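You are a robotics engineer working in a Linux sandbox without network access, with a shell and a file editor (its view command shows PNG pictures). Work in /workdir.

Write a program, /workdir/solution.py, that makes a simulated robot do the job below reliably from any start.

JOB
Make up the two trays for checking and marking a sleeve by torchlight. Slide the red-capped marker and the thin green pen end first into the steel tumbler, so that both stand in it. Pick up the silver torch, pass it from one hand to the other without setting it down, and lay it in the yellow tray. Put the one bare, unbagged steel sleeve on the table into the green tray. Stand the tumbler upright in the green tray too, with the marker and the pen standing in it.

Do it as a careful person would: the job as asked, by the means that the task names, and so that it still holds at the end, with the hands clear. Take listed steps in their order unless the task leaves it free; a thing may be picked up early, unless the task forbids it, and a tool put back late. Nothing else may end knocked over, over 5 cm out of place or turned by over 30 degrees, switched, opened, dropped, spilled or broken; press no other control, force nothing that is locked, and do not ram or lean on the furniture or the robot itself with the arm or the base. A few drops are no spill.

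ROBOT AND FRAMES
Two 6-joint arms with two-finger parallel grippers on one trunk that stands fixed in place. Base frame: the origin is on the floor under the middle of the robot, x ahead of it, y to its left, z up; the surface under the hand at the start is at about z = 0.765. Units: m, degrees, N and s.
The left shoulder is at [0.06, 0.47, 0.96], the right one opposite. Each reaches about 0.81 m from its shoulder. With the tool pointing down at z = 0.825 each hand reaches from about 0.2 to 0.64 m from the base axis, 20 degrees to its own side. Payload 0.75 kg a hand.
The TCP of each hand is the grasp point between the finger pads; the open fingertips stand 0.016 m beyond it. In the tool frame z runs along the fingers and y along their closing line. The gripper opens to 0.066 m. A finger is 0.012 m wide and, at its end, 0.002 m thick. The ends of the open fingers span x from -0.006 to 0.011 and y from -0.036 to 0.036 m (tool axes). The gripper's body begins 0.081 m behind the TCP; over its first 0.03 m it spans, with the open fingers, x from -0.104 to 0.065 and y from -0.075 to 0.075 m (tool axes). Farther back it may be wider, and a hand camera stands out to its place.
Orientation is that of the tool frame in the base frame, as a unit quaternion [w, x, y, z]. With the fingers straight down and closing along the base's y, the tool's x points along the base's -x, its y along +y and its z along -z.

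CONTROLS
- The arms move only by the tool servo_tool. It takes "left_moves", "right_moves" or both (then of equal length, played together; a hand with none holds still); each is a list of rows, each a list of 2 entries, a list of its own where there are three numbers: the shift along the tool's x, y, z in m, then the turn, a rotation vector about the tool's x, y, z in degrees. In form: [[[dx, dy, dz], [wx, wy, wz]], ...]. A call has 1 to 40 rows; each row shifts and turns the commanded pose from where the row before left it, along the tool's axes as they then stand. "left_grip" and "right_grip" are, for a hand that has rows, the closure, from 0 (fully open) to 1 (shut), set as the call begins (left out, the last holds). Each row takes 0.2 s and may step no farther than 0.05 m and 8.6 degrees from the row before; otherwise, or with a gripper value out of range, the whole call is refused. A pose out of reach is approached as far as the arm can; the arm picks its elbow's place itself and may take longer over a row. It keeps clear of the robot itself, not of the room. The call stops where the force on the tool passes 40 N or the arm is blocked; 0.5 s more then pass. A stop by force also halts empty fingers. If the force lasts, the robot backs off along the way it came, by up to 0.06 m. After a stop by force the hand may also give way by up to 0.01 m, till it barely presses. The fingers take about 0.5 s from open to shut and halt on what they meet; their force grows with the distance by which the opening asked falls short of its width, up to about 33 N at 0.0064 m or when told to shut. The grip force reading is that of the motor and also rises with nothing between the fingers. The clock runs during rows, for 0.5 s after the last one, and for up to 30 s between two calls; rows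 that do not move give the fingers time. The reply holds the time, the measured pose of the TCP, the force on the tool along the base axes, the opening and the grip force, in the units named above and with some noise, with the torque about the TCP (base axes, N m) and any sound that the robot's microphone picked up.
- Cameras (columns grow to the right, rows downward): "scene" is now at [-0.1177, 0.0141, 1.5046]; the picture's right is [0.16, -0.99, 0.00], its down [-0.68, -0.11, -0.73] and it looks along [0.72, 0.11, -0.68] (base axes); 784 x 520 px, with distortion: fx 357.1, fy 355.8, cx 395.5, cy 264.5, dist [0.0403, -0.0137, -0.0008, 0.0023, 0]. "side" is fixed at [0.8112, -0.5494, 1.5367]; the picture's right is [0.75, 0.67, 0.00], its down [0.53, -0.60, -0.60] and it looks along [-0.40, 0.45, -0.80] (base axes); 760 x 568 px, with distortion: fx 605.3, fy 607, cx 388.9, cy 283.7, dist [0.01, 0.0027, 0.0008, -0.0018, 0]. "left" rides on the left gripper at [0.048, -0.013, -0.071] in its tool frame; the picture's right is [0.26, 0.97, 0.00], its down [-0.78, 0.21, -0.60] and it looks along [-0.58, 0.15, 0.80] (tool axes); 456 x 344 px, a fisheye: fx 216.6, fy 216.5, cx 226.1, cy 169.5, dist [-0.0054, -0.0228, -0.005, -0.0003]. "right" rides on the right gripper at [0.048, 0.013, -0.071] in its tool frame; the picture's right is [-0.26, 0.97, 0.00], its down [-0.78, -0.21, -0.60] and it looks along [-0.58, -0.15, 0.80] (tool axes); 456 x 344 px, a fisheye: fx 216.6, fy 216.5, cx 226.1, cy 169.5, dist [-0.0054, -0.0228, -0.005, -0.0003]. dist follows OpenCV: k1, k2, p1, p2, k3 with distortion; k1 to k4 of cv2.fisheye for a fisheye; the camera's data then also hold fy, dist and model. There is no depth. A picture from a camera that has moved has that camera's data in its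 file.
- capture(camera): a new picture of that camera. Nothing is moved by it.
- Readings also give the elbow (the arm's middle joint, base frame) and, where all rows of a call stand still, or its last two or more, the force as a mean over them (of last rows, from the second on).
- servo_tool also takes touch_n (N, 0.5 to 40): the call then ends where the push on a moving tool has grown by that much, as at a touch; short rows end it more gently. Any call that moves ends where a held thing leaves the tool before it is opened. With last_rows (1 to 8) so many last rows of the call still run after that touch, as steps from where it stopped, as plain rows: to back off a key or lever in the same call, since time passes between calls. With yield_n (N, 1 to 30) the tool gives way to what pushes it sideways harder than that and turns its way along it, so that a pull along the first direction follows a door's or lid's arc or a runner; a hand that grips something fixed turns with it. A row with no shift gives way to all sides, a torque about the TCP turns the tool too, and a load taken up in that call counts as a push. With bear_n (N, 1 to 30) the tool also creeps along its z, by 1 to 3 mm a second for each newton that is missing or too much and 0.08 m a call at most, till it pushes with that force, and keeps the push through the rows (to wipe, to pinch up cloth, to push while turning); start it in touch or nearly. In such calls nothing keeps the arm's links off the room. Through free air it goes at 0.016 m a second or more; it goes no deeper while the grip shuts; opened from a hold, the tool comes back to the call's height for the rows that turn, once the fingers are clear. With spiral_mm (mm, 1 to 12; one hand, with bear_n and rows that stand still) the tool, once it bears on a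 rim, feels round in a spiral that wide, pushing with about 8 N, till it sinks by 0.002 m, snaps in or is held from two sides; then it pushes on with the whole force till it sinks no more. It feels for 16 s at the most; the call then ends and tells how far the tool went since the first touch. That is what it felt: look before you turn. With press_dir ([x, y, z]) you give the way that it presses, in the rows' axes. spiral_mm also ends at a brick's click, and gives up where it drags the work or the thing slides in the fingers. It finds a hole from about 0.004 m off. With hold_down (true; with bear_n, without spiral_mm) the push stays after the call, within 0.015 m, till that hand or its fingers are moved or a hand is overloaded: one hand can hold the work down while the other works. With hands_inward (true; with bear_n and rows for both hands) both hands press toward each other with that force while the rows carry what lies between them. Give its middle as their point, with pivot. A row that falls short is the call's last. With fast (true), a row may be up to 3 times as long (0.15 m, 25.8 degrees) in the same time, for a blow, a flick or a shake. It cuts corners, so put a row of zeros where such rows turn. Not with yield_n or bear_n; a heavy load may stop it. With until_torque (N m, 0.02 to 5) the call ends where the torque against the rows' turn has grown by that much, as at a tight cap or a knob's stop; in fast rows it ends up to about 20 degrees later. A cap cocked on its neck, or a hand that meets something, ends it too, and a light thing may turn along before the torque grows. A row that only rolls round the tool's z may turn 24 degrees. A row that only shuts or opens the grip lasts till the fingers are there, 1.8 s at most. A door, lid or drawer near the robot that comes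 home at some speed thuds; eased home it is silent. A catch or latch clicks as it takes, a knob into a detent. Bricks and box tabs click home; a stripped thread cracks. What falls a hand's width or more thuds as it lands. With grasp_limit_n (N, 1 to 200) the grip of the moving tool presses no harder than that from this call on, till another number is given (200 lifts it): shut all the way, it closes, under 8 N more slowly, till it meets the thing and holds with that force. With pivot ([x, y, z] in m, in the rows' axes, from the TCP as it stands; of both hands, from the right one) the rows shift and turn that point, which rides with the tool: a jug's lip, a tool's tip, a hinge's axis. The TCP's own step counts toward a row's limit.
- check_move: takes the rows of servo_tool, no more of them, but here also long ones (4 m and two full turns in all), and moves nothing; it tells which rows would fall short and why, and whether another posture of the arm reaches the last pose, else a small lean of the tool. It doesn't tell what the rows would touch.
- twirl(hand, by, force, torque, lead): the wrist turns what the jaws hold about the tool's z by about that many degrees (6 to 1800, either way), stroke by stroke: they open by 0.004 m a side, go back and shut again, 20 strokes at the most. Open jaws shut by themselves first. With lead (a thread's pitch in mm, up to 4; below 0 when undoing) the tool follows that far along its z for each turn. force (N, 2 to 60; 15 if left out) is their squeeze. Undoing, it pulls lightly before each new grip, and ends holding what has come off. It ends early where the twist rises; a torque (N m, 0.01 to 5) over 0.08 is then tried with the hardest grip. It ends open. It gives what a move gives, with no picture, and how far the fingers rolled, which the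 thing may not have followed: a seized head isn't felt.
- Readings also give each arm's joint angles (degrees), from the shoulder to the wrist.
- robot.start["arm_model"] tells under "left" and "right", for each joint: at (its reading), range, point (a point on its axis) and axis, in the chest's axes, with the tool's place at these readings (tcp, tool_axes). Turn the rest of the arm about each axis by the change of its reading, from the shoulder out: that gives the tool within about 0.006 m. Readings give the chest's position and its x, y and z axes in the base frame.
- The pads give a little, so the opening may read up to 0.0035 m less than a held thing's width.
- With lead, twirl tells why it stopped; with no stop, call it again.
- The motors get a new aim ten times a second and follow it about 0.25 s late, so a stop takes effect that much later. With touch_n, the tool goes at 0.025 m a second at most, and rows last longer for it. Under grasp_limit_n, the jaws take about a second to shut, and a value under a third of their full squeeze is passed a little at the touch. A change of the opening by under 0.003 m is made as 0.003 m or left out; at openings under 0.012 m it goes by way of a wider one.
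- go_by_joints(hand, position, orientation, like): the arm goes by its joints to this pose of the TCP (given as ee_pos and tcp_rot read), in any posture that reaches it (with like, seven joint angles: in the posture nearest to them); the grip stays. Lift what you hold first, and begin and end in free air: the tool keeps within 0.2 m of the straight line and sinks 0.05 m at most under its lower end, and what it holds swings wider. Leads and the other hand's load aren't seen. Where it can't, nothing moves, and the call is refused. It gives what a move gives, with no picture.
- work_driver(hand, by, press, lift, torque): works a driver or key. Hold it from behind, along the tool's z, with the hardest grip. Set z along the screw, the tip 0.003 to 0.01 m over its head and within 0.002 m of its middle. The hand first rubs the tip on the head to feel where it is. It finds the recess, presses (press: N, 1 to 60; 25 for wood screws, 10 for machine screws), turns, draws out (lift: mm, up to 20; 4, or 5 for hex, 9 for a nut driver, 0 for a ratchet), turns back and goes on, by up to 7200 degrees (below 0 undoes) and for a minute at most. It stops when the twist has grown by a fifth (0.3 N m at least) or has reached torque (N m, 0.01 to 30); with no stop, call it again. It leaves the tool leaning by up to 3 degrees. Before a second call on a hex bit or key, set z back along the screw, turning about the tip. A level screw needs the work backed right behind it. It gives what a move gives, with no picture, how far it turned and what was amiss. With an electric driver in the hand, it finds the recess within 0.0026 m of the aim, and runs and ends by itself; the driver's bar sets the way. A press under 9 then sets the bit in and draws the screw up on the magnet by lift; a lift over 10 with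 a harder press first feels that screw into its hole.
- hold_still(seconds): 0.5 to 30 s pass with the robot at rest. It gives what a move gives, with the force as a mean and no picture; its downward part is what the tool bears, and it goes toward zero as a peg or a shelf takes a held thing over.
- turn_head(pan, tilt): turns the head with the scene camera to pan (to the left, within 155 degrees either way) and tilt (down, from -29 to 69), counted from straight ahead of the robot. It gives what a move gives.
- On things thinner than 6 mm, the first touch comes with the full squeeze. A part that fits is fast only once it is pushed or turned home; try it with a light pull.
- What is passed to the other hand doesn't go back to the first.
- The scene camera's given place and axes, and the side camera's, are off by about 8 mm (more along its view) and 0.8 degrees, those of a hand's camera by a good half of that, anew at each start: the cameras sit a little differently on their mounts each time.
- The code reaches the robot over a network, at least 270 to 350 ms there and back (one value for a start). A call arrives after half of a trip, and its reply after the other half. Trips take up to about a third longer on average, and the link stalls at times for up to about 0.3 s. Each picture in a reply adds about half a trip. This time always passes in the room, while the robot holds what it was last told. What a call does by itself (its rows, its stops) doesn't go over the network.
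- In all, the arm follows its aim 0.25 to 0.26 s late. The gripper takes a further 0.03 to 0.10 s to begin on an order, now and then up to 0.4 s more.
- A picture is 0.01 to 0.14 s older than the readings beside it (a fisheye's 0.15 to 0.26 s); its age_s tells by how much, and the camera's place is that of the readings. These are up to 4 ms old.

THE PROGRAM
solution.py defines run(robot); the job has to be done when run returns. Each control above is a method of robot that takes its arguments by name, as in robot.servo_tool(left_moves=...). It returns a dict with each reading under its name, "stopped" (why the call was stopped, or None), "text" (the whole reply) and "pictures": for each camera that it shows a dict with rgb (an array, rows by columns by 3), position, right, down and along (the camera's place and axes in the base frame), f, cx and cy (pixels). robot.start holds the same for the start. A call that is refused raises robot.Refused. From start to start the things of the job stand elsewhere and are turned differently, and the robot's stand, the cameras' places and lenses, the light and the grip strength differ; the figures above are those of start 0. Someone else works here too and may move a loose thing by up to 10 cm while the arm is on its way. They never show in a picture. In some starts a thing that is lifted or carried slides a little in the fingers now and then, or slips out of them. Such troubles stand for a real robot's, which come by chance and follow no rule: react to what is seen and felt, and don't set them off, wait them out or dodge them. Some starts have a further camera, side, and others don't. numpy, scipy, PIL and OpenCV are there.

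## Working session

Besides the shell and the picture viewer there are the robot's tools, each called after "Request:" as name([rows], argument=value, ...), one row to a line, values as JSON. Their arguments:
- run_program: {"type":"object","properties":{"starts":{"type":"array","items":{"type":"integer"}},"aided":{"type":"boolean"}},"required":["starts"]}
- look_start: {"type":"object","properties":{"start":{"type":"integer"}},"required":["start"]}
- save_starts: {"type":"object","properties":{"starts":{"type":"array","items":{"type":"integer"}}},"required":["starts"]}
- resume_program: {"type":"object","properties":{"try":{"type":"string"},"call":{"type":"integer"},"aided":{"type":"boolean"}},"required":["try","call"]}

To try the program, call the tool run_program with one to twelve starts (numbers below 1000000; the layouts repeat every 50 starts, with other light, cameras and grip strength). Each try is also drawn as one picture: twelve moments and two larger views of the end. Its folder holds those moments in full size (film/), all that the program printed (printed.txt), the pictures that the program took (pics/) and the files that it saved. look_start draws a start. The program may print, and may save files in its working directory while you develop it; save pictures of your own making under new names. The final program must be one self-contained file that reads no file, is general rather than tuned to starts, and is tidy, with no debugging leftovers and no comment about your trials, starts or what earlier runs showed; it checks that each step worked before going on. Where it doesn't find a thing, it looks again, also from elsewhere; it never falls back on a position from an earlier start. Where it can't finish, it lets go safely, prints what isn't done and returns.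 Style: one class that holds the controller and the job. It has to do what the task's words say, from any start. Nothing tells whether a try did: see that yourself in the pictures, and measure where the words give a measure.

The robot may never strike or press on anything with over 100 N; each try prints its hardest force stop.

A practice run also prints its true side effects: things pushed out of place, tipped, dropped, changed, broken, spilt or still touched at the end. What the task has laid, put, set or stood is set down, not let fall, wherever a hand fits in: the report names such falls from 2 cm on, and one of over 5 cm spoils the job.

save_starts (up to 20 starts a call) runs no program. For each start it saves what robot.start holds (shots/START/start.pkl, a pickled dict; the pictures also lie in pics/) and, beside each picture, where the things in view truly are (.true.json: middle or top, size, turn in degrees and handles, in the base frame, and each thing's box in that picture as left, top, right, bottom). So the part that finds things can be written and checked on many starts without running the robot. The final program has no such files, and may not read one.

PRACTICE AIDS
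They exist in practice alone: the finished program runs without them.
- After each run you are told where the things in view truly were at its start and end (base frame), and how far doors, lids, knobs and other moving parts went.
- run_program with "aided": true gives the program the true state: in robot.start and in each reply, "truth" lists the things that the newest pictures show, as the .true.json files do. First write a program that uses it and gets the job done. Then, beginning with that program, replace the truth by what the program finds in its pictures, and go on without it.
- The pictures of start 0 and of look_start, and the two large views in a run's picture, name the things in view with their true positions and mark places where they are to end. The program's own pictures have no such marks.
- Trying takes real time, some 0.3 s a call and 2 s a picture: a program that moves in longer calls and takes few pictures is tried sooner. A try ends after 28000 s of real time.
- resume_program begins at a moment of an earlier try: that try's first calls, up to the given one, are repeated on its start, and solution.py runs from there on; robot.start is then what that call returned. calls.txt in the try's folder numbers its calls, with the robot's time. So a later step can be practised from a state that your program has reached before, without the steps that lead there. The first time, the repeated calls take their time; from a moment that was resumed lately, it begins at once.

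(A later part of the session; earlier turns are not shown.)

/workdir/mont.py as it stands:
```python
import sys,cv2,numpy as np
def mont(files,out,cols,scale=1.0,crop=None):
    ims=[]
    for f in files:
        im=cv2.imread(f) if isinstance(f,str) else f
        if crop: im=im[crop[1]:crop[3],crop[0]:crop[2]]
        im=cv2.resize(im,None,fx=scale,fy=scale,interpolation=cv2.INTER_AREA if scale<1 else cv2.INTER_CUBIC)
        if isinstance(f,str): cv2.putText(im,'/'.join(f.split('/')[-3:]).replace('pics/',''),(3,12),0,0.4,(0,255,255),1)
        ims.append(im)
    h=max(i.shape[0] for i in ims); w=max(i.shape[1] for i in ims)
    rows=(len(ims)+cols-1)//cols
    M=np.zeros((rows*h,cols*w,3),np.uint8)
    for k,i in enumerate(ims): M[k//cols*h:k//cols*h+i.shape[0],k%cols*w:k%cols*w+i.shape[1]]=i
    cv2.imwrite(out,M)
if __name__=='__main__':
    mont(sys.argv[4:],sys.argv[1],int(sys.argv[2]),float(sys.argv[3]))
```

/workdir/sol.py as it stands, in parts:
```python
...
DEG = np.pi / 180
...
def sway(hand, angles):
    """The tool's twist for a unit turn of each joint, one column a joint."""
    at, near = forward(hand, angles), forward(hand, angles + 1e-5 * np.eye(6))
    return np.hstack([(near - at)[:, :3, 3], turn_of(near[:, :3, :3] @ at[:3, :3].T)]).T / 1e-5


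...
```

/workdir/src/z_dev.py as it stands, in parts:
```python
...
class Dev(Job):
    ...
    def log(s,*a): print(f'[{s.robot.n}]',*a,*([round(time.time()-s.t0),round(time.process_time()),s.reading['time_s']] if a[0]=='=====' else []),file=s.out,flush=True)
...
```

```bash
cd /workdir && sed -n 420,840p src/e_job.py
```

```text
            if self.reading["stopped"]:
                self.lag[hand] = (LAG_RISING + LAG_FALLING) / 2
                if "left the tool" in self.reading["stopped"]:
                    self.held.pop(self.load(hand), None)
                raise Setback(f"the {hand} hand was {self.reading['stopped']}")

    def set_grip(self, hand, gap):
        self.command(hand, np.tile(self.posture(hand), (2, 1)), gap)

    def follow(self, hand, via, pace, gap=None):
        """Move through these joint angles, easing in and out, by pace metres a row at most.
        Each joint's command leads it by its lag. Gives the last command."""
        path = between(np.vstack([self.posture(hand), via]), np.linspace(0, 1, 300))
        aims = [path[0] - self.lag[hand]]
        for angles, step in zip(path[1:], np.diff(path, axis=0)):
            settled = np.where(step > 0, LAG_RISING, LAG_FALLING)
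            self.lag[hand] = settled + (self.lag[hand] - settled) * np.exp(-abs(step) / (0.06 * DEG))
            aims.append(angles - self.lag[hand])
        shifts, turns = row_steps(forward(hand, np.array(aims)))
        rows = np.maximum(np.linalg.norm(shifts, axis=1) / pace, np.linalg.norm(turns, axis=1) / 7.5)
        marks = np.r_[0, np.cumsum(rows)]
        eased = marks[-1] * (1 - np.cos(np.linspace(0, np.pi, int(marks[-1] * np.pi / 2) + 3))) / 2
        self.command(hand, between(np.array(aims), eased, marks), gap)
        return aims[-1]

    def slide(self, hand, goal, pace=0.015, gap=None):
        """Move the tool to a pose along a straight line."""
        start = self.tool(hand)
        twist = np.r_[goal[:3, 3] - start[:3, 3], turn_of(goal[:3, :3] @ start[:3, :3].T)]
        via = self.angles(hand, twisted(start, np.linspace(0, 1, 11)[:, None] * twist))
        if np.abs(np.diff(via, axis=0)).max() > 25 * DEG:
            raise Setback(f"the {hand} wrist cannot follow the line")
        return self.follow(hand, via[1:], pace, gap)

    def press(self, hand, goal, way, beyond, pace):
        """Slide to a pose and that far beyond it along the way, then take the push off again.
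        Gives how far short of the pose the tool has stayed."""
        aimed = self.slide(hand, shifted(goal, beyond * way), pace)
        short = (goal - self.tool(hand))[:3, 3] @ way
        if short + beyond > 0.003:
            self.command(hand, np.linspace(aimed, self.posture(hand) - self.lag[hand], 4))
        return short

    def travel(self, hand, goal, gap=None):
        """Move the tool to a pose through free air, rising no higher than it takes to keep clear."""
        ends = np.stack([self.tool(hand), goal])
        upward = UP + 0.3 * unit((SHOULDER[hand] - ends[:, :3, 3]) * (1, 1, 0))
        routes = []
        for top in (0, 0.86, 0.89, 0.92, 0.95, 0.98, 1.02, 1.06):
            raised = shifted(ends, np.maximum(top - ends[:, 2, 3], 0)[:, None] * upward)
            via = self.angles(hand, np.stack([ends[0], *raised, ends[1]]))
            path = between(via, np.r_[np.linspace(0, 1, 6), np.linspace(1, 2, 30), np.linspace(2, 3, 6)] / 3)
            poses = self.reached(hand, path)
            steps = np.linalg.norm(np.diff(poses[:, :3, 3], axis=0), axis=1) + 0.03 * abs(np.diff(path, axis=0)).max(1)
            cost = steps @ (1 + 4 * self.passing_cost(hand, poses[1:])) + 0.03 * joint_cost(via).sum()
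            routes.append((cost, top, via))
        self.follow(hand, min(routes)[2][1:], 0.03 if self.load(hand) else 0.04, gap)

    def park(self, hand):
        if not self.is_parked(hand):
            self.travel(hand, PARKED[hand])

    def is_parked(self, hand):
        return alike(self.tool(hand), PARKED[hand], 0.05, 30 * DEG)

    def draw_in(self, hand):
        """Park from the start, before the table is known: in towards the shoulder first, then round."""
        start, parked = self.posture(hand), joints(hand, PARKED[hand])
        self.follow(hand, [np.r_[start[0], parked[1:5], start[5]], parked], 0.04, WIDEST)

    # ------------------------------------------------------------ planning

    def targets(self, name, goal):
        """Poses in which a thing may be set down at a goal, their costs, and how high above it starts."""
        if goal == "tumbler":
            towards, lean, aside, end = grid(np.arange(24) * 15 * DEG, DEG * np.array([5, 11, 16]), (-1, 0, 1), (-1, 1))
            aside = aside * (0.016 - SHAPES[name].rest[2, 3]) * bool(self.standing)
            foot = (about_z(towards) @ vec(-0.04 * np.tan(lean), aside, 0)[..., None])[..., 0]
            poses = self.pose_of(goal) @ in_tumbler(name, foot, towards, lean, end)
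            outward = np.cos(towards + self.state[self.part[goal][2]])
            return Record(poses=poses, cost=0.2 * (end > 0) + 0.6 * (1 - outward), rise=0.11)
        if goal == MIDDLE:
            x, y, yaw = grid(np.arange(0.38, 0.52, 0.025), np.arange(-6, 7) * 0.025, np.arange(12) * 30 * DEG)
            poses = resting(name, x, y, yaw)
            points = carry(poses, SHAPES[name].skin)
            cost = 25 * (np.hypot(x - SHOULDER["left"][0], abs(y) + SHOULDER["left"][1]) - 0.56)
            for thing in self.resting - {name}:
                margin = 0.11 if thing == "tumbler" else 0.05
                cost += pinch_cost(distance(thing, self.pose_of(thing), points).min(1), margin)
            cost += IMPOSSIBLE * np.array([self.tray_under(at[:3, 3]) is not None for at in poses])
            best = np.argsort(cost)[:240]
            onward = self.onward_cost(name, poses[best]) if name in PENS and "tumbler" in self.resting else 0
            return Record(poses=poses[best], cost=cost[best] + onward, rise=0.055)
        if goal == ANYWHERE:
            x, y, yaw = grid(np.arange(0.38, 0.64, 0.04), np.arange(-12, 13) * 0.04, np.arange(8) * 45 * DEG)
            poses = pose(vec(x, y, 0), about_z(yaw) @ DOWN) @ self.held[name].pose
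            lowest = min(carry(poses[0], SHAPES[name].skin)[:, 2].min(), -TIP_Z)
            return Record(poses=shifted(poses, (TABLE - lowest) * UP), cost=0 * x, rise=0.055)
        if name == "torch":
            aside, yaw, roll = grid((-0.02, -0.01, 0, 0.01, 0.02), (0, np.pi), np.arange(48) * 7.5 * DEG)
            poses = resting(name, 0, aside, yaw, TRAY_FLOOR) @ pose(0 * UP, about_z(roll))
            return Record(poses=self.pose_of(goal) @ poses, cost=15 * abs(aside), rise=0.055)
        side, shift, yaw = grid((-1, 1), (0, 0.009) if name == "tumbler" else (0,), np.arange(24) * 15 * DEG)
        along, cost = side * (0.042 + shift), 150 * shift
        if name == "sleeve":
            far_end = carry(self.pose_of(goal), vec(-along, 0, 0))
            reach = np.min([np.linalg.norm((far_end - at)[:, :2], axis=1) for at in SHOULDER.values()], 0)
            cost = 20 * np.maximum(reach - 0.55, 0)
        return Record(poses=self.pose_of(goal) @ resting(name, along, 0, yaw, TRAY_FLOOR), cost=cost, rise=0.055)

    def onward_cost(self, name, poses):
        """The least cost for an arm of taking a thing from each of these poses to its goal."""
        grasps, targets = GRASPS[name], self.targets(name, GOALS[name])
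        ends = poses[:, None] @ grasps.poses
        stations = np.stack([backed(ends, 0.07), ends], 2)
        costs = [grasps.cost + self.reach_cost(hand, stations) + self.put_costs(hand, name, targets, grasps.poses)[0].min(1)
                 for hand in HANDS]
        return np.minimum(np.min(costs, (0, 2)), 8)

    def put_costs(self, hand, name, targets, grips):
        """The arm's cost for each grip (rows) at each target (columns), and the tool's poses there."""
        tools = targets.poses @ grips[:, None]
        costs = np.full(tools.shape[:2], IMPOSSIBLE)
        upright = tools[..., 2, 2] < (-0.7 if name == "torch" else 0)
        ends = tools[upright]
        costs[upright] = self.reach_cost(hand, np.stack([shifted(ends, targets.rise * UP), ends, backed(ends, 0.07)], 1))
        return costs + targets.cost, tools

    def plan_put(self, hand, name, goal, grips, gaps, grip_costs):
        """The best way to set a thing down with one of these grips, or None."""
        targets = self.targets(name, goal)
        costs, tools = self.put_costs(hand, name, targets, grips)
        costs += grip_costs[:, None] + self.detour(hand, tools) * (self.load(hand) == name)

        def crowding(some):
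            grip, target = np.unravel_index(some, costs.shape)
            ends, rises = tools[grip, target], targets.rise * np.array([0, 0.2, 0.5, 1])[:, None] * UP
            stations = np.stack([shifted(ends, rises[1]), ends, backed(ends, 0.02), backed(ends, 0.05)], 1)
            load = carry(shifted(targets.poses[target][:, None], rises), SHAPES[name].skin)
            return (pinch_cost(self.hand_room(hand, stations, gaps[grip][:, None], [name]).min(1), 0.012)
                    + pinch_cost(self.room(hand, load, [name]).min(1) + 0.002, 0.012))

        best, cost = cheapest(costs.ravel(), crowding)
        if best is None:
            return None
        grip, target = np.unravel_index(best, costs.shape)
        return Record(hand=hand, cost=cost, grip=grip, end=tools[grip, target], rise=targets.rise)

    def detour(self, hand, poses):
        """A small cost for being far from the arm's present posture, so that plans stay put."""
        return 0.25 * np.abs(self.angles(hand, poses) - self.posture(hand)).sum(-1)

    def plan_pick(self, hand, name, goal):
        """The best grasp of a thing from which the hand can also set it down at the goal, or None."""
        grasps = TAKE_OVER if name in self.held else GRASPS[name]
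        grips = grasps.poses
        if name in self.held:
            facing = inverse(self.held[name].pose)[:2, 2]
            grips = pose(0 * UP, about_z(np.arctan2(facing[1], facing[0]))) @ grips
        ends = self.pose_of(name) @ grips
        stations = np.stack([backed(ends, by) for by in (0.07, 0.03, 0.012, 0)] + [shifted(ends, 0.05 * UP)], 1)
        costs = grasps.cost + self.reach_cost(hand, stations) + self.detour(hand, ends)
        for place in self.blocked[name]:
            costs += 3 * (np.linalg.norm(grips[:, :3, 3] - place, axis=1) < 0.025)
        some = np.flatnonzero(costs < IMPOSSIBLE)
        if len(some):
            costs[some] += pinch_cost(self.hand_room(hand, stations[some, :4], grasps.gap[some, None]).min(1), 0.012)
        some = np.argsort(costs)[:min(120, (costs < IMPOSSIBLE).sum())]
        if not len(some):
            return None
        put = self.plan_put(hand, name, goal, grips[some], grasps.gap[some], costs[some]) \
            if goal != OTHER_HAND else Record(grip=0, cost=costs[some[0]])
        if put is None:
            return None
        best = some[put.grip]
        return Record(hand=hand, name=name, goal=goal, cost=put.cost, end=ends[best], grip=grips[best], gap=grasps.gap[best])

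    def plan_carry(self, name, goal, hands):
        """The best pick by any of these hands, or None."""
        plans = [self.plan_pick(hand, name, goal) for hand in hands]
        return min(filter(None, plans), key=lambda plan: plan.cost, default=None)

    def plan_step(self, name):
        """The next pick for a thing: straight to its goal, or, if that is awkward, first to where
        both hands reach it. For a pen that lies there already, the tumbler is brought nearer."""
        goal, hands, carriers = GOALS[name], HANDS, HANDS
        if name == "torch" and self.torch_taker:
            hands = carriers = [self.torch_taker]
        elif name == "torch":
            goal, hands = OTHER_HAND, ["left" if self.pose_of(name)[1, 3] > self.pose_of(goal)[1, 3] else "right"]
        direct = self.plan_carry(name, goal, hands)
        if direct and (direct.cost < AWKWARD or name in self.relayed):
            return direct
        if name in PENS and name in self.relayed and "tumbler" not in self.relayed:
            name = "tumbler"
        plan = self.plan_carry(name, MIDDLE, carriers)
        if direct and (plan is None or plan.cost > direct.cost):
            return direct
        if plan is None:
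            raise Setback(f"neither hand can take the {name}")
        return plan

    def plan_pass(self, giver):
        """The tool's pose in which the giver best offers the torch: low, level and in the clear."""
        taker, hold = other(giver), self.held["torch"]
        facing = inverse(hold.pose)[:2, 2]
        own_roll = pose(0 * UP, about_z(np.arctan2(facing[1], facing[0])))
        x, y, z, yaw, back, roll = grid((0.36, 0.40, 0.44, 0.48), np.arange(-3, 4) * 0.04, (0.84, 0.88, 0.92, 0.97),
                                        DEG * np.array([-25, 0, 25]), (0, np.pi), DEG * np.array([-65, -50, 50, 65]))
        poses = pose(vec(x, y, z), about_z(yaw + back) @ about_y(np.pi / 2) @ about_z(roll))
        offers = poses @ inverse(own_roll) @ inverse(hold.pose)
        costs = 12 * (z - 0.84) + self.reach_cost(giver, np.stack([offers, backed(offers, 0.07)], 1))
        some = np.flatnonzero(costs < IMPOSSIBLE)
        takes = poses[some, None] @ TAKE_OVER.poses
        later = self.put_costs(taker, "torch", self.targets("torch", GOALS["torch"]), TAKE_OVER.poses)[0].min(1)
        taking = self.reach_cost(taker, np.stack([backed(takes, 0.07), takes], 2)) + TAKE_OVER.cost + later
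        taking[takes[..., 2, 2] > -0.2] = IMPOSSIBLE
        takes = takes[np.arange(len(some)), taking.argmin(1)]

        def crowding(few):
            stations = np.stack([takes[few], backed(takes[few], 0.07)], 1)
            return (pinch_cost(self.hand_room(taker, stations, WIDEST, ["torch"]).min(1), 0.03)
                    + self.passing_cost(giver, offers[some[few]])
                    + pinch_cost(self.hand_room(giver, backed(offers[some[few]], 0.06), WIDEST, ["torch"]), 0.02))

        best, _ = cheapest(costs[some] + taking.min(1), crowding) if len(some) else (None, None)
        if best is None:
            raise Setback("there is no room to pass the torch")
        return offers[some[best]]

    # --------------------------------------------------------------- steps

    def approach(self, hand, name, goal):
        """Close in on a thing, looking and planning anew, till a close look leaves the grasp as planned."""
        plan = self.plan_pick(hand, name, goal)
        for stand_off in (0.15, 0.065, 0.065, 0.065, 0.065)[name in self.held:]:
            if plan and name not in self.inspect(hand, name, backed(plan.end, stand_off)):
                raise Setback(f"the {name} is not where it was")
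            earlier, plan = plan, self.plan_pick(hand, name, goal)
            if plan is None:
                raise Setback(f"the {hand} hand finds no grasp of the {name}")
            if stand_off < 0.1 and alike(earlier.end, plan.end, 0.03, 25 * DEG):
                return plan
        raise Setback(f"the {hand} hand does not get settled before the {name}")

    def grasp(self, hand, name, goal):
        """Close the fingers of an empty hand on a thing that is to go to the goal."""
        if self.opening(hand) < WIDEST - 0.004:
            self.set_grip(hand, WIDEST)
        plan = self.approach(hand, name, goal)
        if not alike(self.tool(hand), backed(plan.end, 0.06), 0.03, 25 * DEG):
            self.set_grip(hand, plan.gap)
            self.travel(hand, backed(plan.end, 0.06))
        self.slide(hand, backed(plan.end, 0.035), 0.02, plan.gap)
        if self.press(hand, plan.end, plan.end[:3, 2], 0.003 * (name in PENS), 0.01) > 0.008:
            raise Setback(f"the {hand} hand met something before the {name}")
        self.stir()
        self.set_grip(hand, 0)
        least, most = GRIP_WIDTHS[name]
        if self.opening(hand) > most:
            self.blocked[name].append(plan.grip[:3, 3])
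        if not least <= self.opening(hand) <= most:
            raise Setback(f"the {hand} hand closed to {self.opening(hand):.3f} m on the {name}")
        self.held[name] = Record(hand=hand, pose=inverse(plan.grip), gap=plan.gap, goal=goal, tries=0)
        self.resting.discard(name)

    def check_hold(self, name):
        """Feel and look whether a thing is still in the fingers, and how it sits there."""
        hand = self.held[name].hand
        if self.opening(hand) < GRIP_WIDTHS[name][0]:
            raise Setback(f"the {name} is no longer in the {hand} hand")
        return name in self.look(hand)

    def pick(self, plan):
        self.grasp(plan.hand, plan.name, plan.goal)
        self.slide(plan.hand, shifted(self.tool(plan.hand), 0.05 * UP))
        self.check_hold(plan.name)

    def pass_torch(self):
        giver = self.held["torch"].hand
        self.travel(giver, self.plan_pass(giver))
        self.check_hold("torch")
        self.grasp(other(giver), "torch", GOALS["torch"])
        self.torch_taker = other(giver)
        self.set_grip(giver, WIDEST)
        self.slide(giver, backed(self.tool(giver), 0.07))
        self.park(giver)
        self.check_hold("torch")

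    def put(self, name, goal):
        """Set the held thing down at the goal; let go only when it is down and inside."""
        hold = self.held[name]
        hand = hold.hand

        def plan_now():
            plan = self.plan_put(hand, name, goal, inverse(hold.pose)[None], np.array([hold.gap]), np.zeros(1))
            if plan is None:
                raise Setback(f"the {hand} hand finds no way to set the {name} down")
            return plan, shifted(plan.end, plan.rise * UP)

        plan, above = plan_now()
        for _ in range(3 * (goal in SHAPES)):
            expected = self.pose_of(goal)
            seen = self.inspect(hand, goal, above, name)
            if not {name, goal} <= seen:
                raise Setback(f"the {hand} hand does not see the {goal if name in seen else name}")
            plan, above = plan_now()
            if np.linalg.norm((self.pose_of(goal) - expected)[:3, 3]) < 0.03:
                break
        self.travel(hand, above)
        self.slide(hand, shifted(plan.end, (plan.rise - 0.012) * UP), 0.01)
        if self.press(hand, plan.end, -UP, 0.003 * (name not in PENS), 0.012) > 0.015:
            raise Setback(f"the {name} met something on its way down")
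        if goal in SHAPES and (self.is_gone(hand, goal) or not self.is_in(name, goal)):
            raise Setback(f"the {name} has come down beside the {goal}")
        self.release(name, goal)

    def release(self, name, goal):
        at, hold = self.pose_of(name), self.held.pop(name)
        self.stir()
        if goal == "tumbler":
            self.standing[name] = inverse(self.pose_of(goal)) @ at
            self.evidence[name] *= 0
        else:
            self.note_resting(name, at, 0.005)
        if goal == MIDDLE:
            self.relayed.add(name)
        self.set_grip(hold.hand, hold.gap)
        self.slide(hold.hand, backed(self.tool(hold.hand), 0.07))
        self.set_grip(hold.hand, WIDEST)

    def carry_on(self, name):
        """Bring a held thing to where it is to go; if that fails twice, set it back on the table."""
        hold = self.held[name]
        hold.tries += 1
        goal = hold.goal if hold.tries <= 2 else MIDDLE if hold.tries == 3 else ANYWHERE
        if hold.tries > 1:
            self.locate(*{goal} & {*SHAPES})
        if goal == OTHER_HAND:
            self.pass_torch()
        elif goal in SHAPES and goal not in self.resting:
            raise Setback(f"the {goal} is not found")
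        else:
            self.put(name, goal)

    def advance(self, name):
        """Take the next step that brings a thing nearer to its goal.
        True if there is none: it is seen there, or it or the goal is nowhere to be found."""
        if self.held:
            return self.carry_on(*self.held)
        return self.locate(name, GOALS[name]) or self.is_done(name) or self.pick(self.plan_step(name))

    def recover(self, hand):
        """After a setback: lift what the hand still holds, or else ease the fingers and draw back."""
        name = self.load(hand)
        if name and self.opening(hand) >= GRIP_WIDTHS[name][0]:
            lowest = carry(self.pose_of(name), SHAPES[name].skin)[:, 2].min()
            rise = TABLE + (0.11 if name in PENS else 0.05) - lowest
            if rise > 0.005:
                self.slide(hand, shifted(self.tool(hand), rise * UP))
            return
        self.held.pop(name, None)
        if not self.is_parked(hand):
            self.set_grip(hand, self.opening(hand) + 0.02 * (self.reading[f"{hand}_grasp_force"] > 5))
            self.slide(hand, backed(self.tool(hand), 0.05))

    def attempt(self, step, *arguments):
        """Gives what the step gives, or None after a setback."""
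        try:
            return step(*arguments)
        except Setback as setback:
            print(f"Setback: {setback}.")
        for hand in HANDS:
            with contextlib.suppress(Setback):
                self.recover(hand)
        return None

    def deliver(self, name):
        """Work at a thing till it is seen at its goal or the steps run out; end with empty hands."""
        for _ in range(STEPS_A_THING):
            if self.attempt(self.advance, name):
                return
        for _ in range(STEPS_A_THING):
            if self.held:
                self.attempt(self.carry_on, *self.held)

    def undone(self):
        """Look at everything and name what is not seen at its goal."""
        lost = self.attempt(self.locate, *SHAPES)
        return [name for name in GOALS if lost is None or name in lost or not self.is_done(name)]

    def run(self):
        for hand in HANDS:
            self.calibrate(hand)
        for hand in HANDS:
            self.attempt(self.draw_in, hand)
        undone = self.undone()
        for _ in range(ROUNDS):
            if undone:
                for name in undone:
                    self.deliver(name)
                undone = self.undone()
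        for hand in HANDS:
            self.attempt(self.park, hand)
        for name in undone:
            print(f"Not done: the {name} is not seen in the {GOALS[name]}.")
        if not undone:
            print("Done: both trays are made up.")


def run(robot):
    Job(robot).run()
```

```bash
cd /workdir && cat src/z_dev.py; cat mock.py; cat rp.py; cat ed.py; cat sm.py; cat build.sh; cat exp_tail.py; cat exp1.py; ls; ls runs 2>/dev/null | tail -30
```

```text
# ================= development tail
import pickle, time, traceback
STAGE = "all"
NAMES={'marker pen':'marker','pen':'pen','torch':'torch','bare steel sleeve':'sleeve','steel tumbler':'tumbler','green bore-ok tray':'green tray','yellow sample tray':'yellow tray'}
_fit=fit; FITS=[]
def fit(view,form,at,spread,partial=False):
    f=_fit(view,form,at,spread,partial); FITS.append((form,at,f)); return f
def r1(v,k=1): return np.round(np.asarray(v,float),k).tolist()
class Spy:
    def __init__(s,robot): s._r=robot; s.n=0; s.truth={}; s.start=robot.start; s.Refused=robot.Refused
    def __getattr__(s,k):
        f=getattr(s._r,k)
        def g(**kw):
            s.n+=1; r=f(**kw)
            if k=='capture': s.truth={NAMES[t['name']]:t for t in r.get('truth') or [] if t['name'] in NAMES and 'centre' in t}
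            return r
        return g
class Dev(Job):
    def __init__(s,robot):
        s.out=open('log.txt','w'); s.rec=[]; s.t0=time.time(); super().__init__(Spy(robot))
    def log(s,*a): print(f'[{s.robot.n}]',*a,*([round(time.time()-s.t0),round(time.process_time()),s.reading['time_s']] if a[0]=='=====' else []),file=s.out,flush=True)
    def rep(s,tag,hand,goal):
        t=s.tool(hand); s.log(tag,hand,r1(goal[:3,3],3),'err',r1((t-goal)[:3,3]*1000),r1(turn_of(t[:3,:3]@goal[:3,:3].T)/DEG),'q',r1(s.posture(hand)/DEG,0),'F',s.reading[hand+'_contact_force'],'w',s.opening(hand),s.reading[hand+'_grasp_force'])
    def slide(s,hand,goal,*a,**k):
        try: return super().slide(hand,goal,*a,**k)
        finally: s.rep('slide',hand,goal)
    def travel(s,hand,goal,*a,**k):
        try: super().travel(hand,goal,*a,**k)
        finally: s.rep('travel',hand,goal)
    def press(s,hand,goal,*a):
        r=super().press(hand,goal,*a); s.rep('pressed',hand,goal); return r
    def set_grip(s,hand,gap):
        super().set_grip(hand,gap); s.log('grip',hand,round(gap,3),'->',s.opening(hand),s.reading[hand+'_grasp_force'],'F',s.reading[hand+'_contact_force'])
    def plan_pick(s,hand,name,goal):
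        p=super().plan_pick(hand,name,goal); s.log('plan_pick',hand,name,goal,p and (round(float(p.cost),2),'gap',float(p.gap),'z',r1(p.end[:3,2],2),'x',r1(p.end[:3,0],2))); return p
    def attempt(s,step,*a):
        def g(*a):
            try: return step(*a)
            except Setback as e: s.log('RECOVER',e); raise
        return super().attempt(g,*a)
    def sight_standing(s,v,n):
        r=super().sight_standing(v,n); s.st[n]=round(float(s.last.max()),2); return r
    def is_gone(s,hand,name):
        del FITS[:]; r=super().is_gone(hand,name); s.log('GONE?',name,r,round(float(s.share(s.v,name)),2),[(round(float(f.score),2),round(float(f.strain),1)) for _,_,f in FITS])
        cv2.imwrite(f'o{s.robot.n:03d}_{hand}.jpg',cv2.resize(s.v.lens['rgb'][...,::-1],None,fx=2,fy=2,interpolation=cv2.INTER_CUBIC)); return r
    def take_view(s,camera):
        s.v=super().take_view(camera); return s.v
    def look(s,camera,*wanted):
        before=pickle.dumps({k:getattr(s,k) for k in('reading','state','cov','resting','held','standing','mount','last_posture','torch_taker','evidence','blocked') if k!='reading' or 'pictures' not in s.reading or not s.reading['pictures']})
        del FITS[:]; s.st={}; seen=super().look(camera,*wanted); v=s.v; T=s.robot.truth
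        s.rec.append(dict(n=s.robot.n,camera=camera,wanted=wanted,before=before,pic={k:x for k,x in v.lens.items() if k!='rgb'},truth=T,seen=seen,tool={h:s.tool(h) for h in HANDS},at={n:s.pose_of(n) for n in s.known()},pose=v.pose))
        e=s.state[s.part[camera]] if camera=='scene' else np.r_[(s.tool(camera)-s.read_pose(camera))[:3,3],turn_of(s.tool(camera)[:3,:3]@s.read_pose(camera)[:3,:3].T)]; s.log('LOOK',camera,wanted[:2],'d',r1(e[:3]*1000),'e',r1(e[3:]/DEG))
        im=cv2.resize(v.lens['rgb'][...,::-1],None,fx=2,fy=2,interpolation=cv2.INTER_CUBIC); m=cv2.resize(v.clear,None,fx=2,fy=2,interpolation=cv2.INTER_NEAREST)==0; im[m,0]=im[m,0]//2+50
        for n in SHAPES:
            F=[f for form,at,f in FITS if form is SHAPES[n] or form is SHAPES[n].sought]
            if not F and n not in s.standing: continue
            txt=''
            if n in s.known():
                at=s.pose_of(n); c=carry(at,np.array([[0,0,SHAPES[n].walls[[0,-1],0].mean()]]))[0]
                if n in T: txt=f"est-true {r1((c-T[n]['centre'])*1000)} tilt {T[n].get('tilt')}"
                if n in s.held: h=s.held[n].pose; txt+=f' held {r1(h[:3,3]*1000)} axis {r1(h[:3,2],3)}'
                P=marks(v,SHAPES[n],at)[0]
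                for u in pixels(v.lens,carry(inverse(v.pose)@at,P)): cv2.circle(im,tuple((((u+.5)*2-.5)*8).round().astype(int).tolist()),8,(255,0,255) if n in seen else (0,255,255),-1,cv2.LINE_AA,3)
            s.log('    ',n,'ok' if n in seen else 'MISS',[(round(float(f.score),2),round(float(f.share),2),round(float(f.strain),1)) for f in (F if len(F)<3 else F[:1]+sorted(F[1:-1],key=lambda f:-f.score)[:2]+F[-1:])],s.st.get(n,''),txt)
        cv2.imwrite(f'o{s.robot.n:03d}_{camera}.jpg',im)
        return seen
    def deliver(s,name):
        s.log('=====',name); super().deliver(name)
        if STAGE==name: raise SystemExit
def run(robot):
    j=Dev(robot)
    try: j.run()
    except SystemExit: pass
    except Exception: j.log(traceback.format_exc()); print(traceback.format_exc()[-700:])
    pickle.dump(j.rec,open('rec.pkl','wb')); j.log('time',j.reading['time_s'],time.time()-j.t0)
from ev0 import *
import sol
VERB=len(sys.argv)>2
class Refused(Exception): pass
class Mock:
    Refused=Refused
    def __init__(s,st):
        s.start=pickle.load(open(f'shots/{st}/start.pkl','rb')); s.T=start_truth(st); s.r={k:v for k,v in s.start.items() if k!='pictures'}; s.t=0; s.n=0; s.cmd={}; s.min={}
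    def turn_head(s,pan,tilt): s.r=dict(s.r); s.r['head pan, tilt']=[pan,tilt]; return s.r
    def servo_tool(s,**k):
        j=s.job; s.r=dict(s.r); s.n+=1
        for h in HANDS:
            if h+'_moves' not in k: continue
            rows=np.array(k[h+'_moves'],float); s.t+=.2*len(rows)+.9
            assert np.linalg.norm(rows[:,0],axis=1).max()<=.05 and np.linalg.norm(rows[:,1],axis=1).max()<=8.6,rows
            if h not in s.cmd: s.cmd[h]=forward(h,joints(h,j.read_pose(h))-(LAG_RISING+LAG_FALLING)/2)
            P=[]
            for d,w in rows: s.cmd[h]=s.cmd[h]@pose(d,turn(w*DEG)); P.append(s.cmd[h])
            q=joints(h,np.array(P))+j.lag[h]; P=forward(h,q)
            s.min['q']=min(s.min.get('q',(99,)),(round(np.minimum(q-LOWEST,HIGHEST-q).min()/DEG),int(np.minimum(q-LOWEST,HIGHEST-q).min(0).argmin()),j.now))
            if j.known() and j.free:
                n=j.load(h); room=j.hand_room(h,P,j.opening(h),[n])
                if n: room=np.minimum(room,j.room(h,carry(P@j.held[n].pose,j.skin(n)),[n]))
                k0=room.argmin(); room=room.min()
                if room<.012 and VERB: print('   ',round(room*1000),j.now,h[0],j.why,f'{k0}/{len(P)}',n,P[k0][:3,3].round(3).tolist())
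                s.min['room']=min(s.min.get('room',(99,)),(round(room*1000),j.now,h[0],j.why,f'{k0}/{len(P)}',bool(n)))
            s.r[h+'_ee_pos']=P[-1][:3,3]; s.r[h+'_tcp_rot']=np.roll(Rotation.from_matrix(P[-1][:3,:3]).as_quat(),1)
            if h+'_grip' in k:
                g=k[h+'_grip']; s.r[h+'_grip_width']=(1-g)*WIDEST if g<1 else np.mean(GRIP_WIDTHS[j.want])
        return s.r
class MJ(Job):
    now='';free=0
    def __init__(s,r): super().__init__(r); r.job=s; s.out=[]; s.looks=0
    def calibrate(s,h): s.mount[h]=inverse(s.read_pose(h))@camera_pose(s.robot.start['pictures'][h])
    def look(s,camera,*wanted):
        s.looks+=1
        if camera=='scene':
            for n in SHAPES:
                if n not in s.known(): s.note_resting(n,s.robot.T[n],.01)
        return set(s.known())
    def is_gone(s,h,n): return False
    def travel(s,*a,**k): s.free=1; s.why=sys._getframe(1).f_code.co_name+'<'+sys._getframe(2).f_code.co_name; super().travel(*a,**k); s.free=0
    def grasp(s,h,n,g): s.want=n; s.now=n; return super().grasp(h,n,g)
    def approach(s,h,n,g):
        p=super().approach(h,n,g); s.out.append(f"{h[0].upper()}:{n[:4]}{'>M' if g==MIDDLE else ''} {p.cost:.1f}"); return p
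    def release(s,n,g): s.robot.T[n]=s.pose_of(n); super().release(n,g)
if __name__=='__main__':
  import traceback
  for st in eval(sys.argv[1]):
    r=Mock(st); j=MJ(r); t0=time.time()
    sol.print=lambda *a: j.out.append(' '.join(map(str,a)))
    try: j.run()
    except Exception: j.out.append(traceback.format_exc()[-500:])
    print(st,' | '.join(j.out).replace('Done: both trays are made up.',''),r.min,f'n{r.n} l{j.looks} T{r.t:.0f} cpu{time.time()-t0:.0f}',flush=True)
"""replay helpers"""
from ev0 import *
import sol,os,types
class Unp(pickle.Unpickler): pass
def runs(pat): return sorted(d for p in pat.split(',') for d in glob.glob(f'runs/{p}*') if os.path.exists(d+'/rec.pkl'))
def recs(d):
    R=pickle.load(open(d+'/rec.pkl','rb')); F=sorted(f for f in glob.glob(d+'/pics/*.png') if '/000_' not in f); F.sort(key=lambda f:int(f.split('/')[-1].split('_')[0]))
    C=[int(l.split()[0]) for l in open(d+'/calls.txt') if l.strip().endswith('capture')]; F=dict(zip(C,F))
    for r in R:
        f=F[r['n']]
        assert r['camera'] in f,(r['n'],f); r['file']=f; r['run']=d[5:]
    return R
def picture(r): return dict(r['pic'],rgb=cv2.imread(r['file'])[...,::-1].copy())
def true_pose(n,t,like=None):
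    c=np.array(t['centre'])
    if n in PENS:
        if c[2]<0.78: return resting(n,*c[:2],t['yaw']*DEG)
        return None
    if n=='torch': return resting(n,*c[:2],t['yaw']*DEG,TABLE+.002*(c[2]>9)) if c[2]<.79 else None
    h=SHAPES[n].walls[-1,0]/2
    return resting(n,*c[:2],t['yaw']*DEG,TABLE if c[2]-h<.7665 else c[2]-h) if c[2]-h<.772 and t['tilt']<5 else None
class Fake:
    Refused=Exception
    def __init__(s,r): s.r=r; s.start=pickle.loads(r['before']).get('reading') or pickle.load(open('shots/0/start.pkl','rb'))
    def capture(s,camera): return {'pictures':{camera:picture(s.r)}}
def job_at(r,cls=Job):
    j=cls(Fake(r))
    for k,v in pickle.loads(r['before']).items(): setattr(j,k,v)
    return j

def pic_of(d,n):
    F=sorted(f for f in glob.glob(d+'/pics/*.png') if '/000_' not in f); F.sort(key=lambda f:int(f.split('/')[-1].split('_')[0]))
    C=[int(l.split()[0]) for l in open(d+'/calls.txt') if l.strip().endswith('capture')]
    return dict(zip(C,F))[n]
def sub(f,a,b,c=1):
    f={'A':'src/a_base.py','B':'src/b_shapes.py','V':'src/c_vision.py','D':'src/d_arms.py','J':'src/e_job.py','Z':'src/z_dev.py'}.get(f,f)
    s=open(f).read(); assert s.count(a)>=1,(f,a); assert c==0 or s.count(a)==1,('many',a); open(f,'w').write(s.replace(a,b))
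def cut(f,start,end,new):
    f={'A':'src/a_base.py','B':'src/b_shapes.py','V':'src/c_vision.py','D':'src/d_arms.py','J':'src/e_job.py','Z':'src/z_dev.py'}.get(f,f)
    s=open(f).read(); assert s.count(start)==1,(start,s.count(start)); i=s.index(start); j=s.index(end,i+len(start)) if end else len(s); open(f,'w').write(s[:i]+new+s[j:])
# summary of a run: per look, errors of the wanted thing
import sys,re,glob
for d in sorted(sum([glob.glob(f'runs/{p}*') for p in sys.argv[1].split(',')],[])):
    print('==',d[5:]); out=[]; want=None
    for l in open(d+'/log.txt'):
        m=re.match(r'\[(\d+)\] (.*)',l)
        if not m: continue
        n,t=m.groups(); t=t.strip()
        if t.startswith('====='): out.append('\n'+t.split()[1]+':')
        elif t.startswith('RECOVER'): out.append(f'!!{n} {t[8:60]};')
        elif t.startswith('LOOK'): cam=t.split()[1][0]; want=re.findall(r"'([a-z ]+)'",t); out.append(f'{n}{cam}')
        elif t.startswith('pressed'): e=re.search(r'err \[(.*?)\]',t).group(1).split(', '); out.append(f'P({float(e[2]):.0f})')
        elif ' MISS ' in t and any(t.startswith(w) for w in want): out[-1]+='x'+t[:3]
        elif 'est-true' in t and cam!='s' and (want and t.startswith(want[0]) or 'held' in t):
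            e=[float(v) for v in re.search(r'est-true \[(.*?)\]',t).group(1).split(',')]; out[-1]+=('h' if 'held' in t else '')+'[%.0f,%.0f,%.0f]'%tuple(e)
    print(' '.join(out).replace('-0,','0,').replace('-0]','0]'))
#!/bin/bash
# build.sh [dev]
cd /workdir; cat src/a_base.py src/b_shapes.py src/c_vision.py src/d_arms.py src/e_job.py > sol.py
if [ "$1" = dev ]; then cat sol.py src/z_dev.py > solution.py; elif [ "$1" = final ]; then cp sol.py solution.py; fi

# ---- experiment
import glob,json
def restore(robot,d,n):
    j=Dev(robot); R={r['n']:r for r in pickle.load(open(f'/workdir/runs/{d}/rec.pkl','rb'))}
    for k,v in pickle.loads(R[n]['before']).items():
        if k!='reading': setattr(j,k,v)
    P={}
    for h in HANDS:
        f=f'/workdir/runs/{d}/pics/000_{h}.'; p=json.load(open(f+'json')); p={k:np.array(v) if isinstance(v,list) else v for k,v in p.items()}; p['rgb']=cv2.imread(f+'png')[...,::-1].copy(); P[h]=p
    j.robot.start=dict(robot.start,pictures=P); j.lens=P; j.robot.n=n
    return j
def run(robot):
    j=restore(robot,*RESUME)
    try: experiment(j)
    except Exception: j.log(traceback.format_exc()); print(traceback.format_exc()[-700:])
    pickle.dump(j.rec,open('rec.pkl','wb'))
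RESUME=('012_start54',166)
def experiment(j):
    hand='left'
    for depth,tilts in ((0.030,(-33,)),(0.022,(-33,)),(0.022,(-33,)),(0.022,(-42,)),(0.030,(-42,))):
        G=wall_grasps(0.0345, TUMBLER_HEIGHT, depth, 6 * DEG, 0.026)
        tilt=np.degrees(np.arcsin(G.poses[:,2,0])); G.cost=G.cost+20*(abs(tilt-tilts[0])>4); GRASPS['tumbler']=G
        j.log('TRY',depth,tilts)
        try:
            j.grasp(hand,'tumbler','green tray'); low=j.tool(hand)
            for k in range(2):
                j.slide(hand,shifted(low,0.05*(k+1)*UP)); j.look(hand)
            j.slide(hand,shifted(low,0.012*UP),.01); j.press(hand,low,-UP,.003,.012); j.release('tumbler','x')
        except Setback as e: j.log('SETBACK',e); j.recover(hand); break
build.sh
ed.py
ev0.py
ev1.py
ev2.py
exp1.py
exp_tail.py
fit0.py
geo.py
hl.py
hm.py
hm2.py
lg.sh
m1.txt
m2.txt
mock.py
mont.py
orc.py
pics
rp.py
runs
sh.sh
shots
sm.py
sol.py
solution.py
src
src_old1
st.py
st2.py
st3.py
stand.pkl
start0
t.py
t2.py
tab.py
tab2.py
tg.py
v
x1.py
x2.py
x3.py
008_start55
008_start56
008_start57
008_start58
008_start59
008_start60
008_start61
008_start62
009_start4
010_start50
010_start52
010_start62
010_start71
010_start81
010_start89
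011_start50
011_start52
012_start51
012_start53
012_start54
012_start55
012_start56
012_start57
012_start58
012_start59
012_start60
012_start61
012_start62
012_start63
013_start54
```

```bash
cd /workdir && cat > sag.py <<'EOF'
import re,glob,sys
from sol import *
D={}
for d in sorted(sum([glob.glob(f'runs/{p}*') for p in sys.argv[1].split(',')],[])):
    want=None; held={}; prev={}; first={}
    for l in open(d+'/log.txt'):
        m=re.match(r'\[(\d+)\] (\w+) (left|right) (.*)',l)
        if not m: continue
        n,k,h,t=m.groups()
        if k=='plan_pick': want=t.split()[0]
        if k=='grip':
            w=t.split()
            if float(w[0])==0 and float(w[2])>0.001: held[h]=want; first[h]=1
            else: held.pop(h,None)
        if k in('slide','travel','pressed'):
            a=[np.array(eval(x)) for x in re.findall(r'\[[^\]]*\]',t)]
            q=a[3]*DEG; f=float(t.split()[-1])
            if h in held and k!='pressed' and f>5 and a[0][2]>.82 and np.abs(a[4]).max()<30 and h in prev:
                J=sway(h,q); dq=np.linalg.solve(J,np.r_[a[1]/1000,a[2]*DEG])
                lev=-J[2]; l0=0*lev if first.get(h) else -sway(h,prev[h])[2]
                D.setdefault(held[h],[]).append((first.get(h,0),dq,lev-l0,a[1][2],d[5:],n))
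            if h in held: first[h]=0
            prev[h]=q
for n,R in D.items():
    F=np.array([r[0] for r in R])>0; dq=np.array([r[1] for r in R]); L=np.array([r[2] for r in R]); z=np.array([r[3] for r in R])
    print(n,len(R),'lift z',z[F].round().tolist()); print('   other z pct',np.percentile(z[~F],[0,5,50,95,100]).round())
    for S,t in((F,'lift'),(~F,'other')):
        c=(dq[S]*L[S]).sum(0)/((L[S]**2).sum(0)+1e-6); print('   ',t,'c',c.round(3).tolist(),'rms',(np.sqrt((dq[S]**2).mean(0))/DEG).round(2).tolist(),'->',(np.sqrt(((dq[S]-c*L[S])**2).mean(0))/DEG).round(2).tolist())
EOF
./build.sh; python3 sag.py 010,011,012
```

```text
marker 109 lift z [-1.0, -6.0, -8.0, -5.0, -2.0, -13.0, -1.0, -6.0, -8.0, -1.0, -4.0, -2.0, -3.0, -1.0, -8.0, -2.0, -6.0, -2.0, -1.0, -8.0, -10.0]
   other z pct [-8. -4.  1.  6.  8.]
    lift c [-0.0, 0.018, 0.008, 0.094, -0.005, 0.0] rms [0.13, 0.6, 0.27, 0.34, 0.31, 0.33] -> [0.13, 0.36, 0.24, 0.24, 0.31, 0.33]
    other c [-0.0, -0.001, -0.003, 0.064, 0.012, -0.0] rms [0.1, 0.37, 0.39, 0.49, 0.24, 0.5] -> [0.1, 0.37, 0.39, 0.43, 0.24, 0.5]
pen 152 lift z [-4.0, -10.0, -8.0, -8.0, -6.0, -4.0, -5.0, -2.0, -3.0, -2.0, -7.0, -2.0, -2.0, -6.0, -2.0, -10.0, -7.0, -8.0, -2.0, -6.0, -3.0, -3.0, -6.0, -6.0, -3.0]
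   other z pct [-119.  -10.    1.    9.   25.]
    lift c [0.0, 0.019, 0.008, 0.027, -0.021, 0.0] rms [0.22, 0.56, 0.35, 0.29, 0.33, 0.32] -> [0.22, 0.2, 0.33, 0.28, 0.32, 0.32]
    other c [0.0, 0.043, 0.038, 0.032, -0.002, -0.0] rms [0.26, 1.48, 6.45, 11.08, 8.59, 0.79] -> [0.26, 1.44, 6.44, 11.08, 8.59, 0.79]
torch 119 lift z [-5.0, 3.0, -7.0, -6.0, -5.0, -10.0, -3.0, -4.0, -11.0, 2.0, -4.0, 3.0, -7.0, -8.0, -1.0, -5.0, 0.0, -6.0, 1.0, -2.0, 2.0, -7.0, -1.0, -6.0, 3.0, -5.0, 1.0, -6.0, -2.0, -2.0, -0.0, -6.0, -3.0, -1.0, -1.0, -5.0, -3.0, -1.0, -1.0]
   other z pct [-14.  -9.   0.   8.  18.]
    lift c [-0.0, 0.015, 0.0, 0.065, -0.042, 0.0] rms [0.22, 0.61, 0.35, 0.45, 0.36, 0.51] -> [0.22, 0.48, 0.35, 0.41, 0.34, 0.51]
    other c [-0.0, -0.003, 0.062, 0.256, 0.033, 0.0] rms [0.77, 1.53, 1.17, 3.77, 1.66, 0.43] -> [0.77, 1.53, 1.15, 3.7, 1.66, 0.43]
sleeve 104 lift z [-18.0, -18.0, -14.0, -12.0, -5.0, -15.0, -2.0, -10.0, -18.0, -3.0, -16.0, -17.0, -19.0, -13.0, -30.0, -12.0, -17.0, -18.0, -11.0, -46.0, -13.0, -17.0, -13.0]
   other z pct [-135.  -15.    1.    8.   12.]
    lift c [0.0, 0.05, -0.005, 0.118, 0.125, -0.0] rms [0.08, 1.78, 0.49, 0.35, 0.48, 0.42] -> [0.08, 0.77, 0.48, 0.34, 0.35, 0.42]
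    other c [-0.0, 0.069, -0.047, 0.09, 0.023, -0.0] rms [1.27, 4.37, 4.09, 4.15, 1.24, 7.65] -> [1.27, 4.34, 4.09, 4.15, 1.24, 7.65]
tumbler 111 lift z [-14.0, -12.0, -13.0, -15.0, -8.0, -9.0, -12.0, -14.0, -7.0, -14.0, -13.0, -10.0, -7.0, -12.0, -15.0, -9.0, -13.0, -4.0, -12.0, -11.0, -9.0, -11.0]
   other z pct [-8. -5.  3.  9. 10.]
    lift c [-0.0, 0.026, 0.003, 0.028, 0.04, -0.0] rms [0.06, 0.96, 0.3, 0.29, 0.31, 0.38] -> [0.06, 0.21, 0.29, 0.29, 0.22, 0.38]
    other c [0.0, 0.084, -0.019, -0.004, 0.051, 0.0] rms [0.14, 0.54, 0.34, 0.4, 0.33, 0.36] -> [0.14, 0.4, 0.34, 0.4, 0.31, 0.36]
```

```bash
cd /workdir && for s in 53 54 55 56 58 60; do echo == $s; grep -n -B8 -E "pen ok \[.*\] .*est-true \[-?[0-9]{2,3}\." runs/012_start$s/log.txt | grep -E "LOOK|pen ok" | cut -c1-150 | head -4; done; cat lg.sh sh.sh; cat ev0.py | head -40
```

```text
== 53
1-[4] LOOK scene ('green tray', 'yellow tray') d [-5.1, 0.4, 9.5] e [-0.2, -0.7, 0.1]
8:[4]      pen ok [(0.6, 1.0, 0.8), (0.26, 1.0, 0.8), (0.21, 1.0, 0.6), (0.61, 1.0, 0.1)] -0.73 est-true [12.9, -1.0, 0.0] tilt 0
10-[5] LOOK scene ('marker', 'tumbler') d [-7.5, 0.8, 11.1] e [-0.2, -0.9, 0.0]
17:[5]      pen ok [(0.6, 1.0, 0.1)]  est-true [13.7, -1.7, 0.0] tilt 0
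== 54
1-[4] LOOK scene ('green tray', 'yellow tray') d [-3.8, -0.9, 5.8] e [0.0, -0.7, 0.0]
8:[4]      pen ok [(0.54, 1.0, 0.5), (0.25, 1.0, 0.2), (0.23, 1.0, 0.4), (0.54, 1.0, 0.1)] -0.7 est-true [26.7, -3.1, 0.0] tilt 0
10-[5] LOOK scene ('marker', 'tumbler') d [-5.9, -0.9, 6.7] e [0.0, -0.8, 0.0]
17:[5]      pen ok [(0.55, 1.0, 0.1)]  est-true [27.8, -3.4, 0.0] tilt 0
== 55
1-[4] LOOK scene ('green tray', 'yellow tray') d [-2.7, -0.2, 2.0] e [-0.0, -0.7, 0.1]
8:[4]      pen ok [(0.42, 1.0, 0.3), (0.26, 0.44, 0.6), (0.25, 1.0, 0.4), (0.42, 1.0, 0.1)] -0.61 est-true [23.4, 4.8, 0.0] tilt 0
10-[5] LOOK scene ('marker', 'tumbler') d [-3.6, -0.2, 1.5] e [-0.0, -0.8, 0.1]
17:[5]      pen ok [(0.42, 1.0, 0.3)]  est-true [23.8, 4.7, 0.0] tilt 0
== 56
1-[4] LOOK scene ('green tray', 'yellow tray') d [-2.0, -0.5, 2.1] e [-0.1, -0.5, 0.1]
8:[4]      pen ok [(0.5, 1.0, 0.9), (0.32, 1.0, 0.7), (0.28, 1.0, 1.0), (0.51, 1.0, 0.0)] -0.55 est-true [26.9, 4.7, 0.0] tilt 0
10-[5] LOOK scene ('marker', 'tumbler') d [-3.4, -0.3, 1.3] e [-0.1, -0.6, 0.1]
17:[5]      pen ok [(0.51, 1.0, 0.1)]  est-true [27.8, 4.4, 0.0] tilt 0
== 58
112-[52] LOOK scene ('pen', 'tumbler') d [-10.4, 1.5, 1.4] e [0.1, -1.1, -0.3]
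119:[52]      pen ok [(0.24, 1.0, 1.2), (0.34, 1.0, 0.3), (0.26, 1.0, 0.5), (0.35, 1.0, 0.1)] 0.21 est-true [69.2, 256.2, -66.0] tilt 102
139-[60] LOOK scene ('pen', 'tumbler') d [-10.0, 0.7, 1.0] e [0.0, -1.1, -0.4]
146:[60]      pen ok [(0.33, 1.0, 0.2)]  est-true [70.0, 253.0, -66.0] tilt 102
== 60
122-[50] LOOK scene ('pen', 'tumbler') d [-6.9, 1.4, 6.5] e [-0.5, -0.7, 0.2]
129:[50]      pen ok [(0.16, 1.0, 0.5), (0.15, 0.85, 0.7), (0.1, 1.0, 0.5), (0.1, 1.0, 2.2)] 4.3 est-true [14.3, -1.4, -1.1] tilt 106
131-[51] LOOK scene ('torch', 'yellow tray') d [-7.4, 1.7, 6.5] e [-0.6, -0.8, 0.2]
138:[51]      pen ok [] 4.62 est-true [14.4, -1.2, -1.1] tilt 106
#!/bin/bash
# lg.sh run from to : compact log
awk -v a=${2:-0} -v b=${3:-9999} '{n=substr($1,2)+0} n>=a && n<=b' runs/$1*/log.txt | sed -e 's/np.float64//g; s/; the commanded pose.*//; s/<run_path>.//; s/, /,/g; s/  */ /g' | cut -c1-${4:-200}
#!/bin/bash
# sh.sh run cols scale start:n ...
R=$1; C=$2; S=$3; shift 3; F=""
for a in "$@"; do s=${a%:*}; n=${a#*:}; ./lg.sh ${R}_start$s $n $n 170 | grep -v RECOVER | sed "s/^/$s/"; F="$F $(ls runs/${R}_start$s/o$(printf %03d $n)*)"; done
python3 mont.py v/a.png $C $S $F
import sys,time,json,pickle,glob
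from sol import *
from mont import mont
np.set_printoptions(precision=2,suppress=True,linewidth=170)
NAMES={'marker pen':'marker','pen':'pen','torch':'torch','bare steel sleeve':'sleeve','steel tumbler':'tumbler','green bore-ok tray':'green tray','yellow sample tray':'yellow tray'}
def truth_of(L):
    return {NAMES[t['name']]:resting(NAMES[t['name']],*(t.get('centre') or t['top'])[:2],t['yaw']*DEG) for t in L if t['name'] in NAMES}
def start_truth(s):
    T={}
    for c in('scene','left','right','side'): T.update(truth_of(json.load(open(f'shots/{s%50}/pics/000_{c}.true.json'))['things']))
    return T
def loadpic(f):
    p=json.load(open(f[:-3]+'json')); p={k:np.array(v) if isinstance(v,list) else v for k,v in p.items()}; p['rgb']=cv2.imread(f)[...,::-1].copy(); return p
def draw(view,things,sc=2,im=None,col=(255,0,255)):
    if im is None:
        im=cv2.resize(view.lens['rgb'][...,::-1],None,fx=sc,fy=sc,interpolation=cv2.INTER_CUBIC)
    for n,at in things.items():
        P=marks(view,SHAPES[n],at)[0]
        for u in pixels(view.lens,carry(inverse(view.pose)@at,P)): cv2.circle(im,tuple((((u+.5)*sc-.5)*8).round().astype(int).tolist()),8,col,-1,cv2.LINE_AA,3)
    return im
def crop(view,im,at,sc,size):
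    u=pixels(view.lens,carry(inverse(view.pose),at[None,:3,3]))[0]*sc
    return cv2.getRectSubPix(im,size,(float(u[0]),float(u[1])))
def heads():
    return [(int(f.split('start')[1].split('/')[0]),f) for f in sorted(glob.glob('runs/00[78]_*/pics/*_scene.png')) if '/000_' not in f]
```

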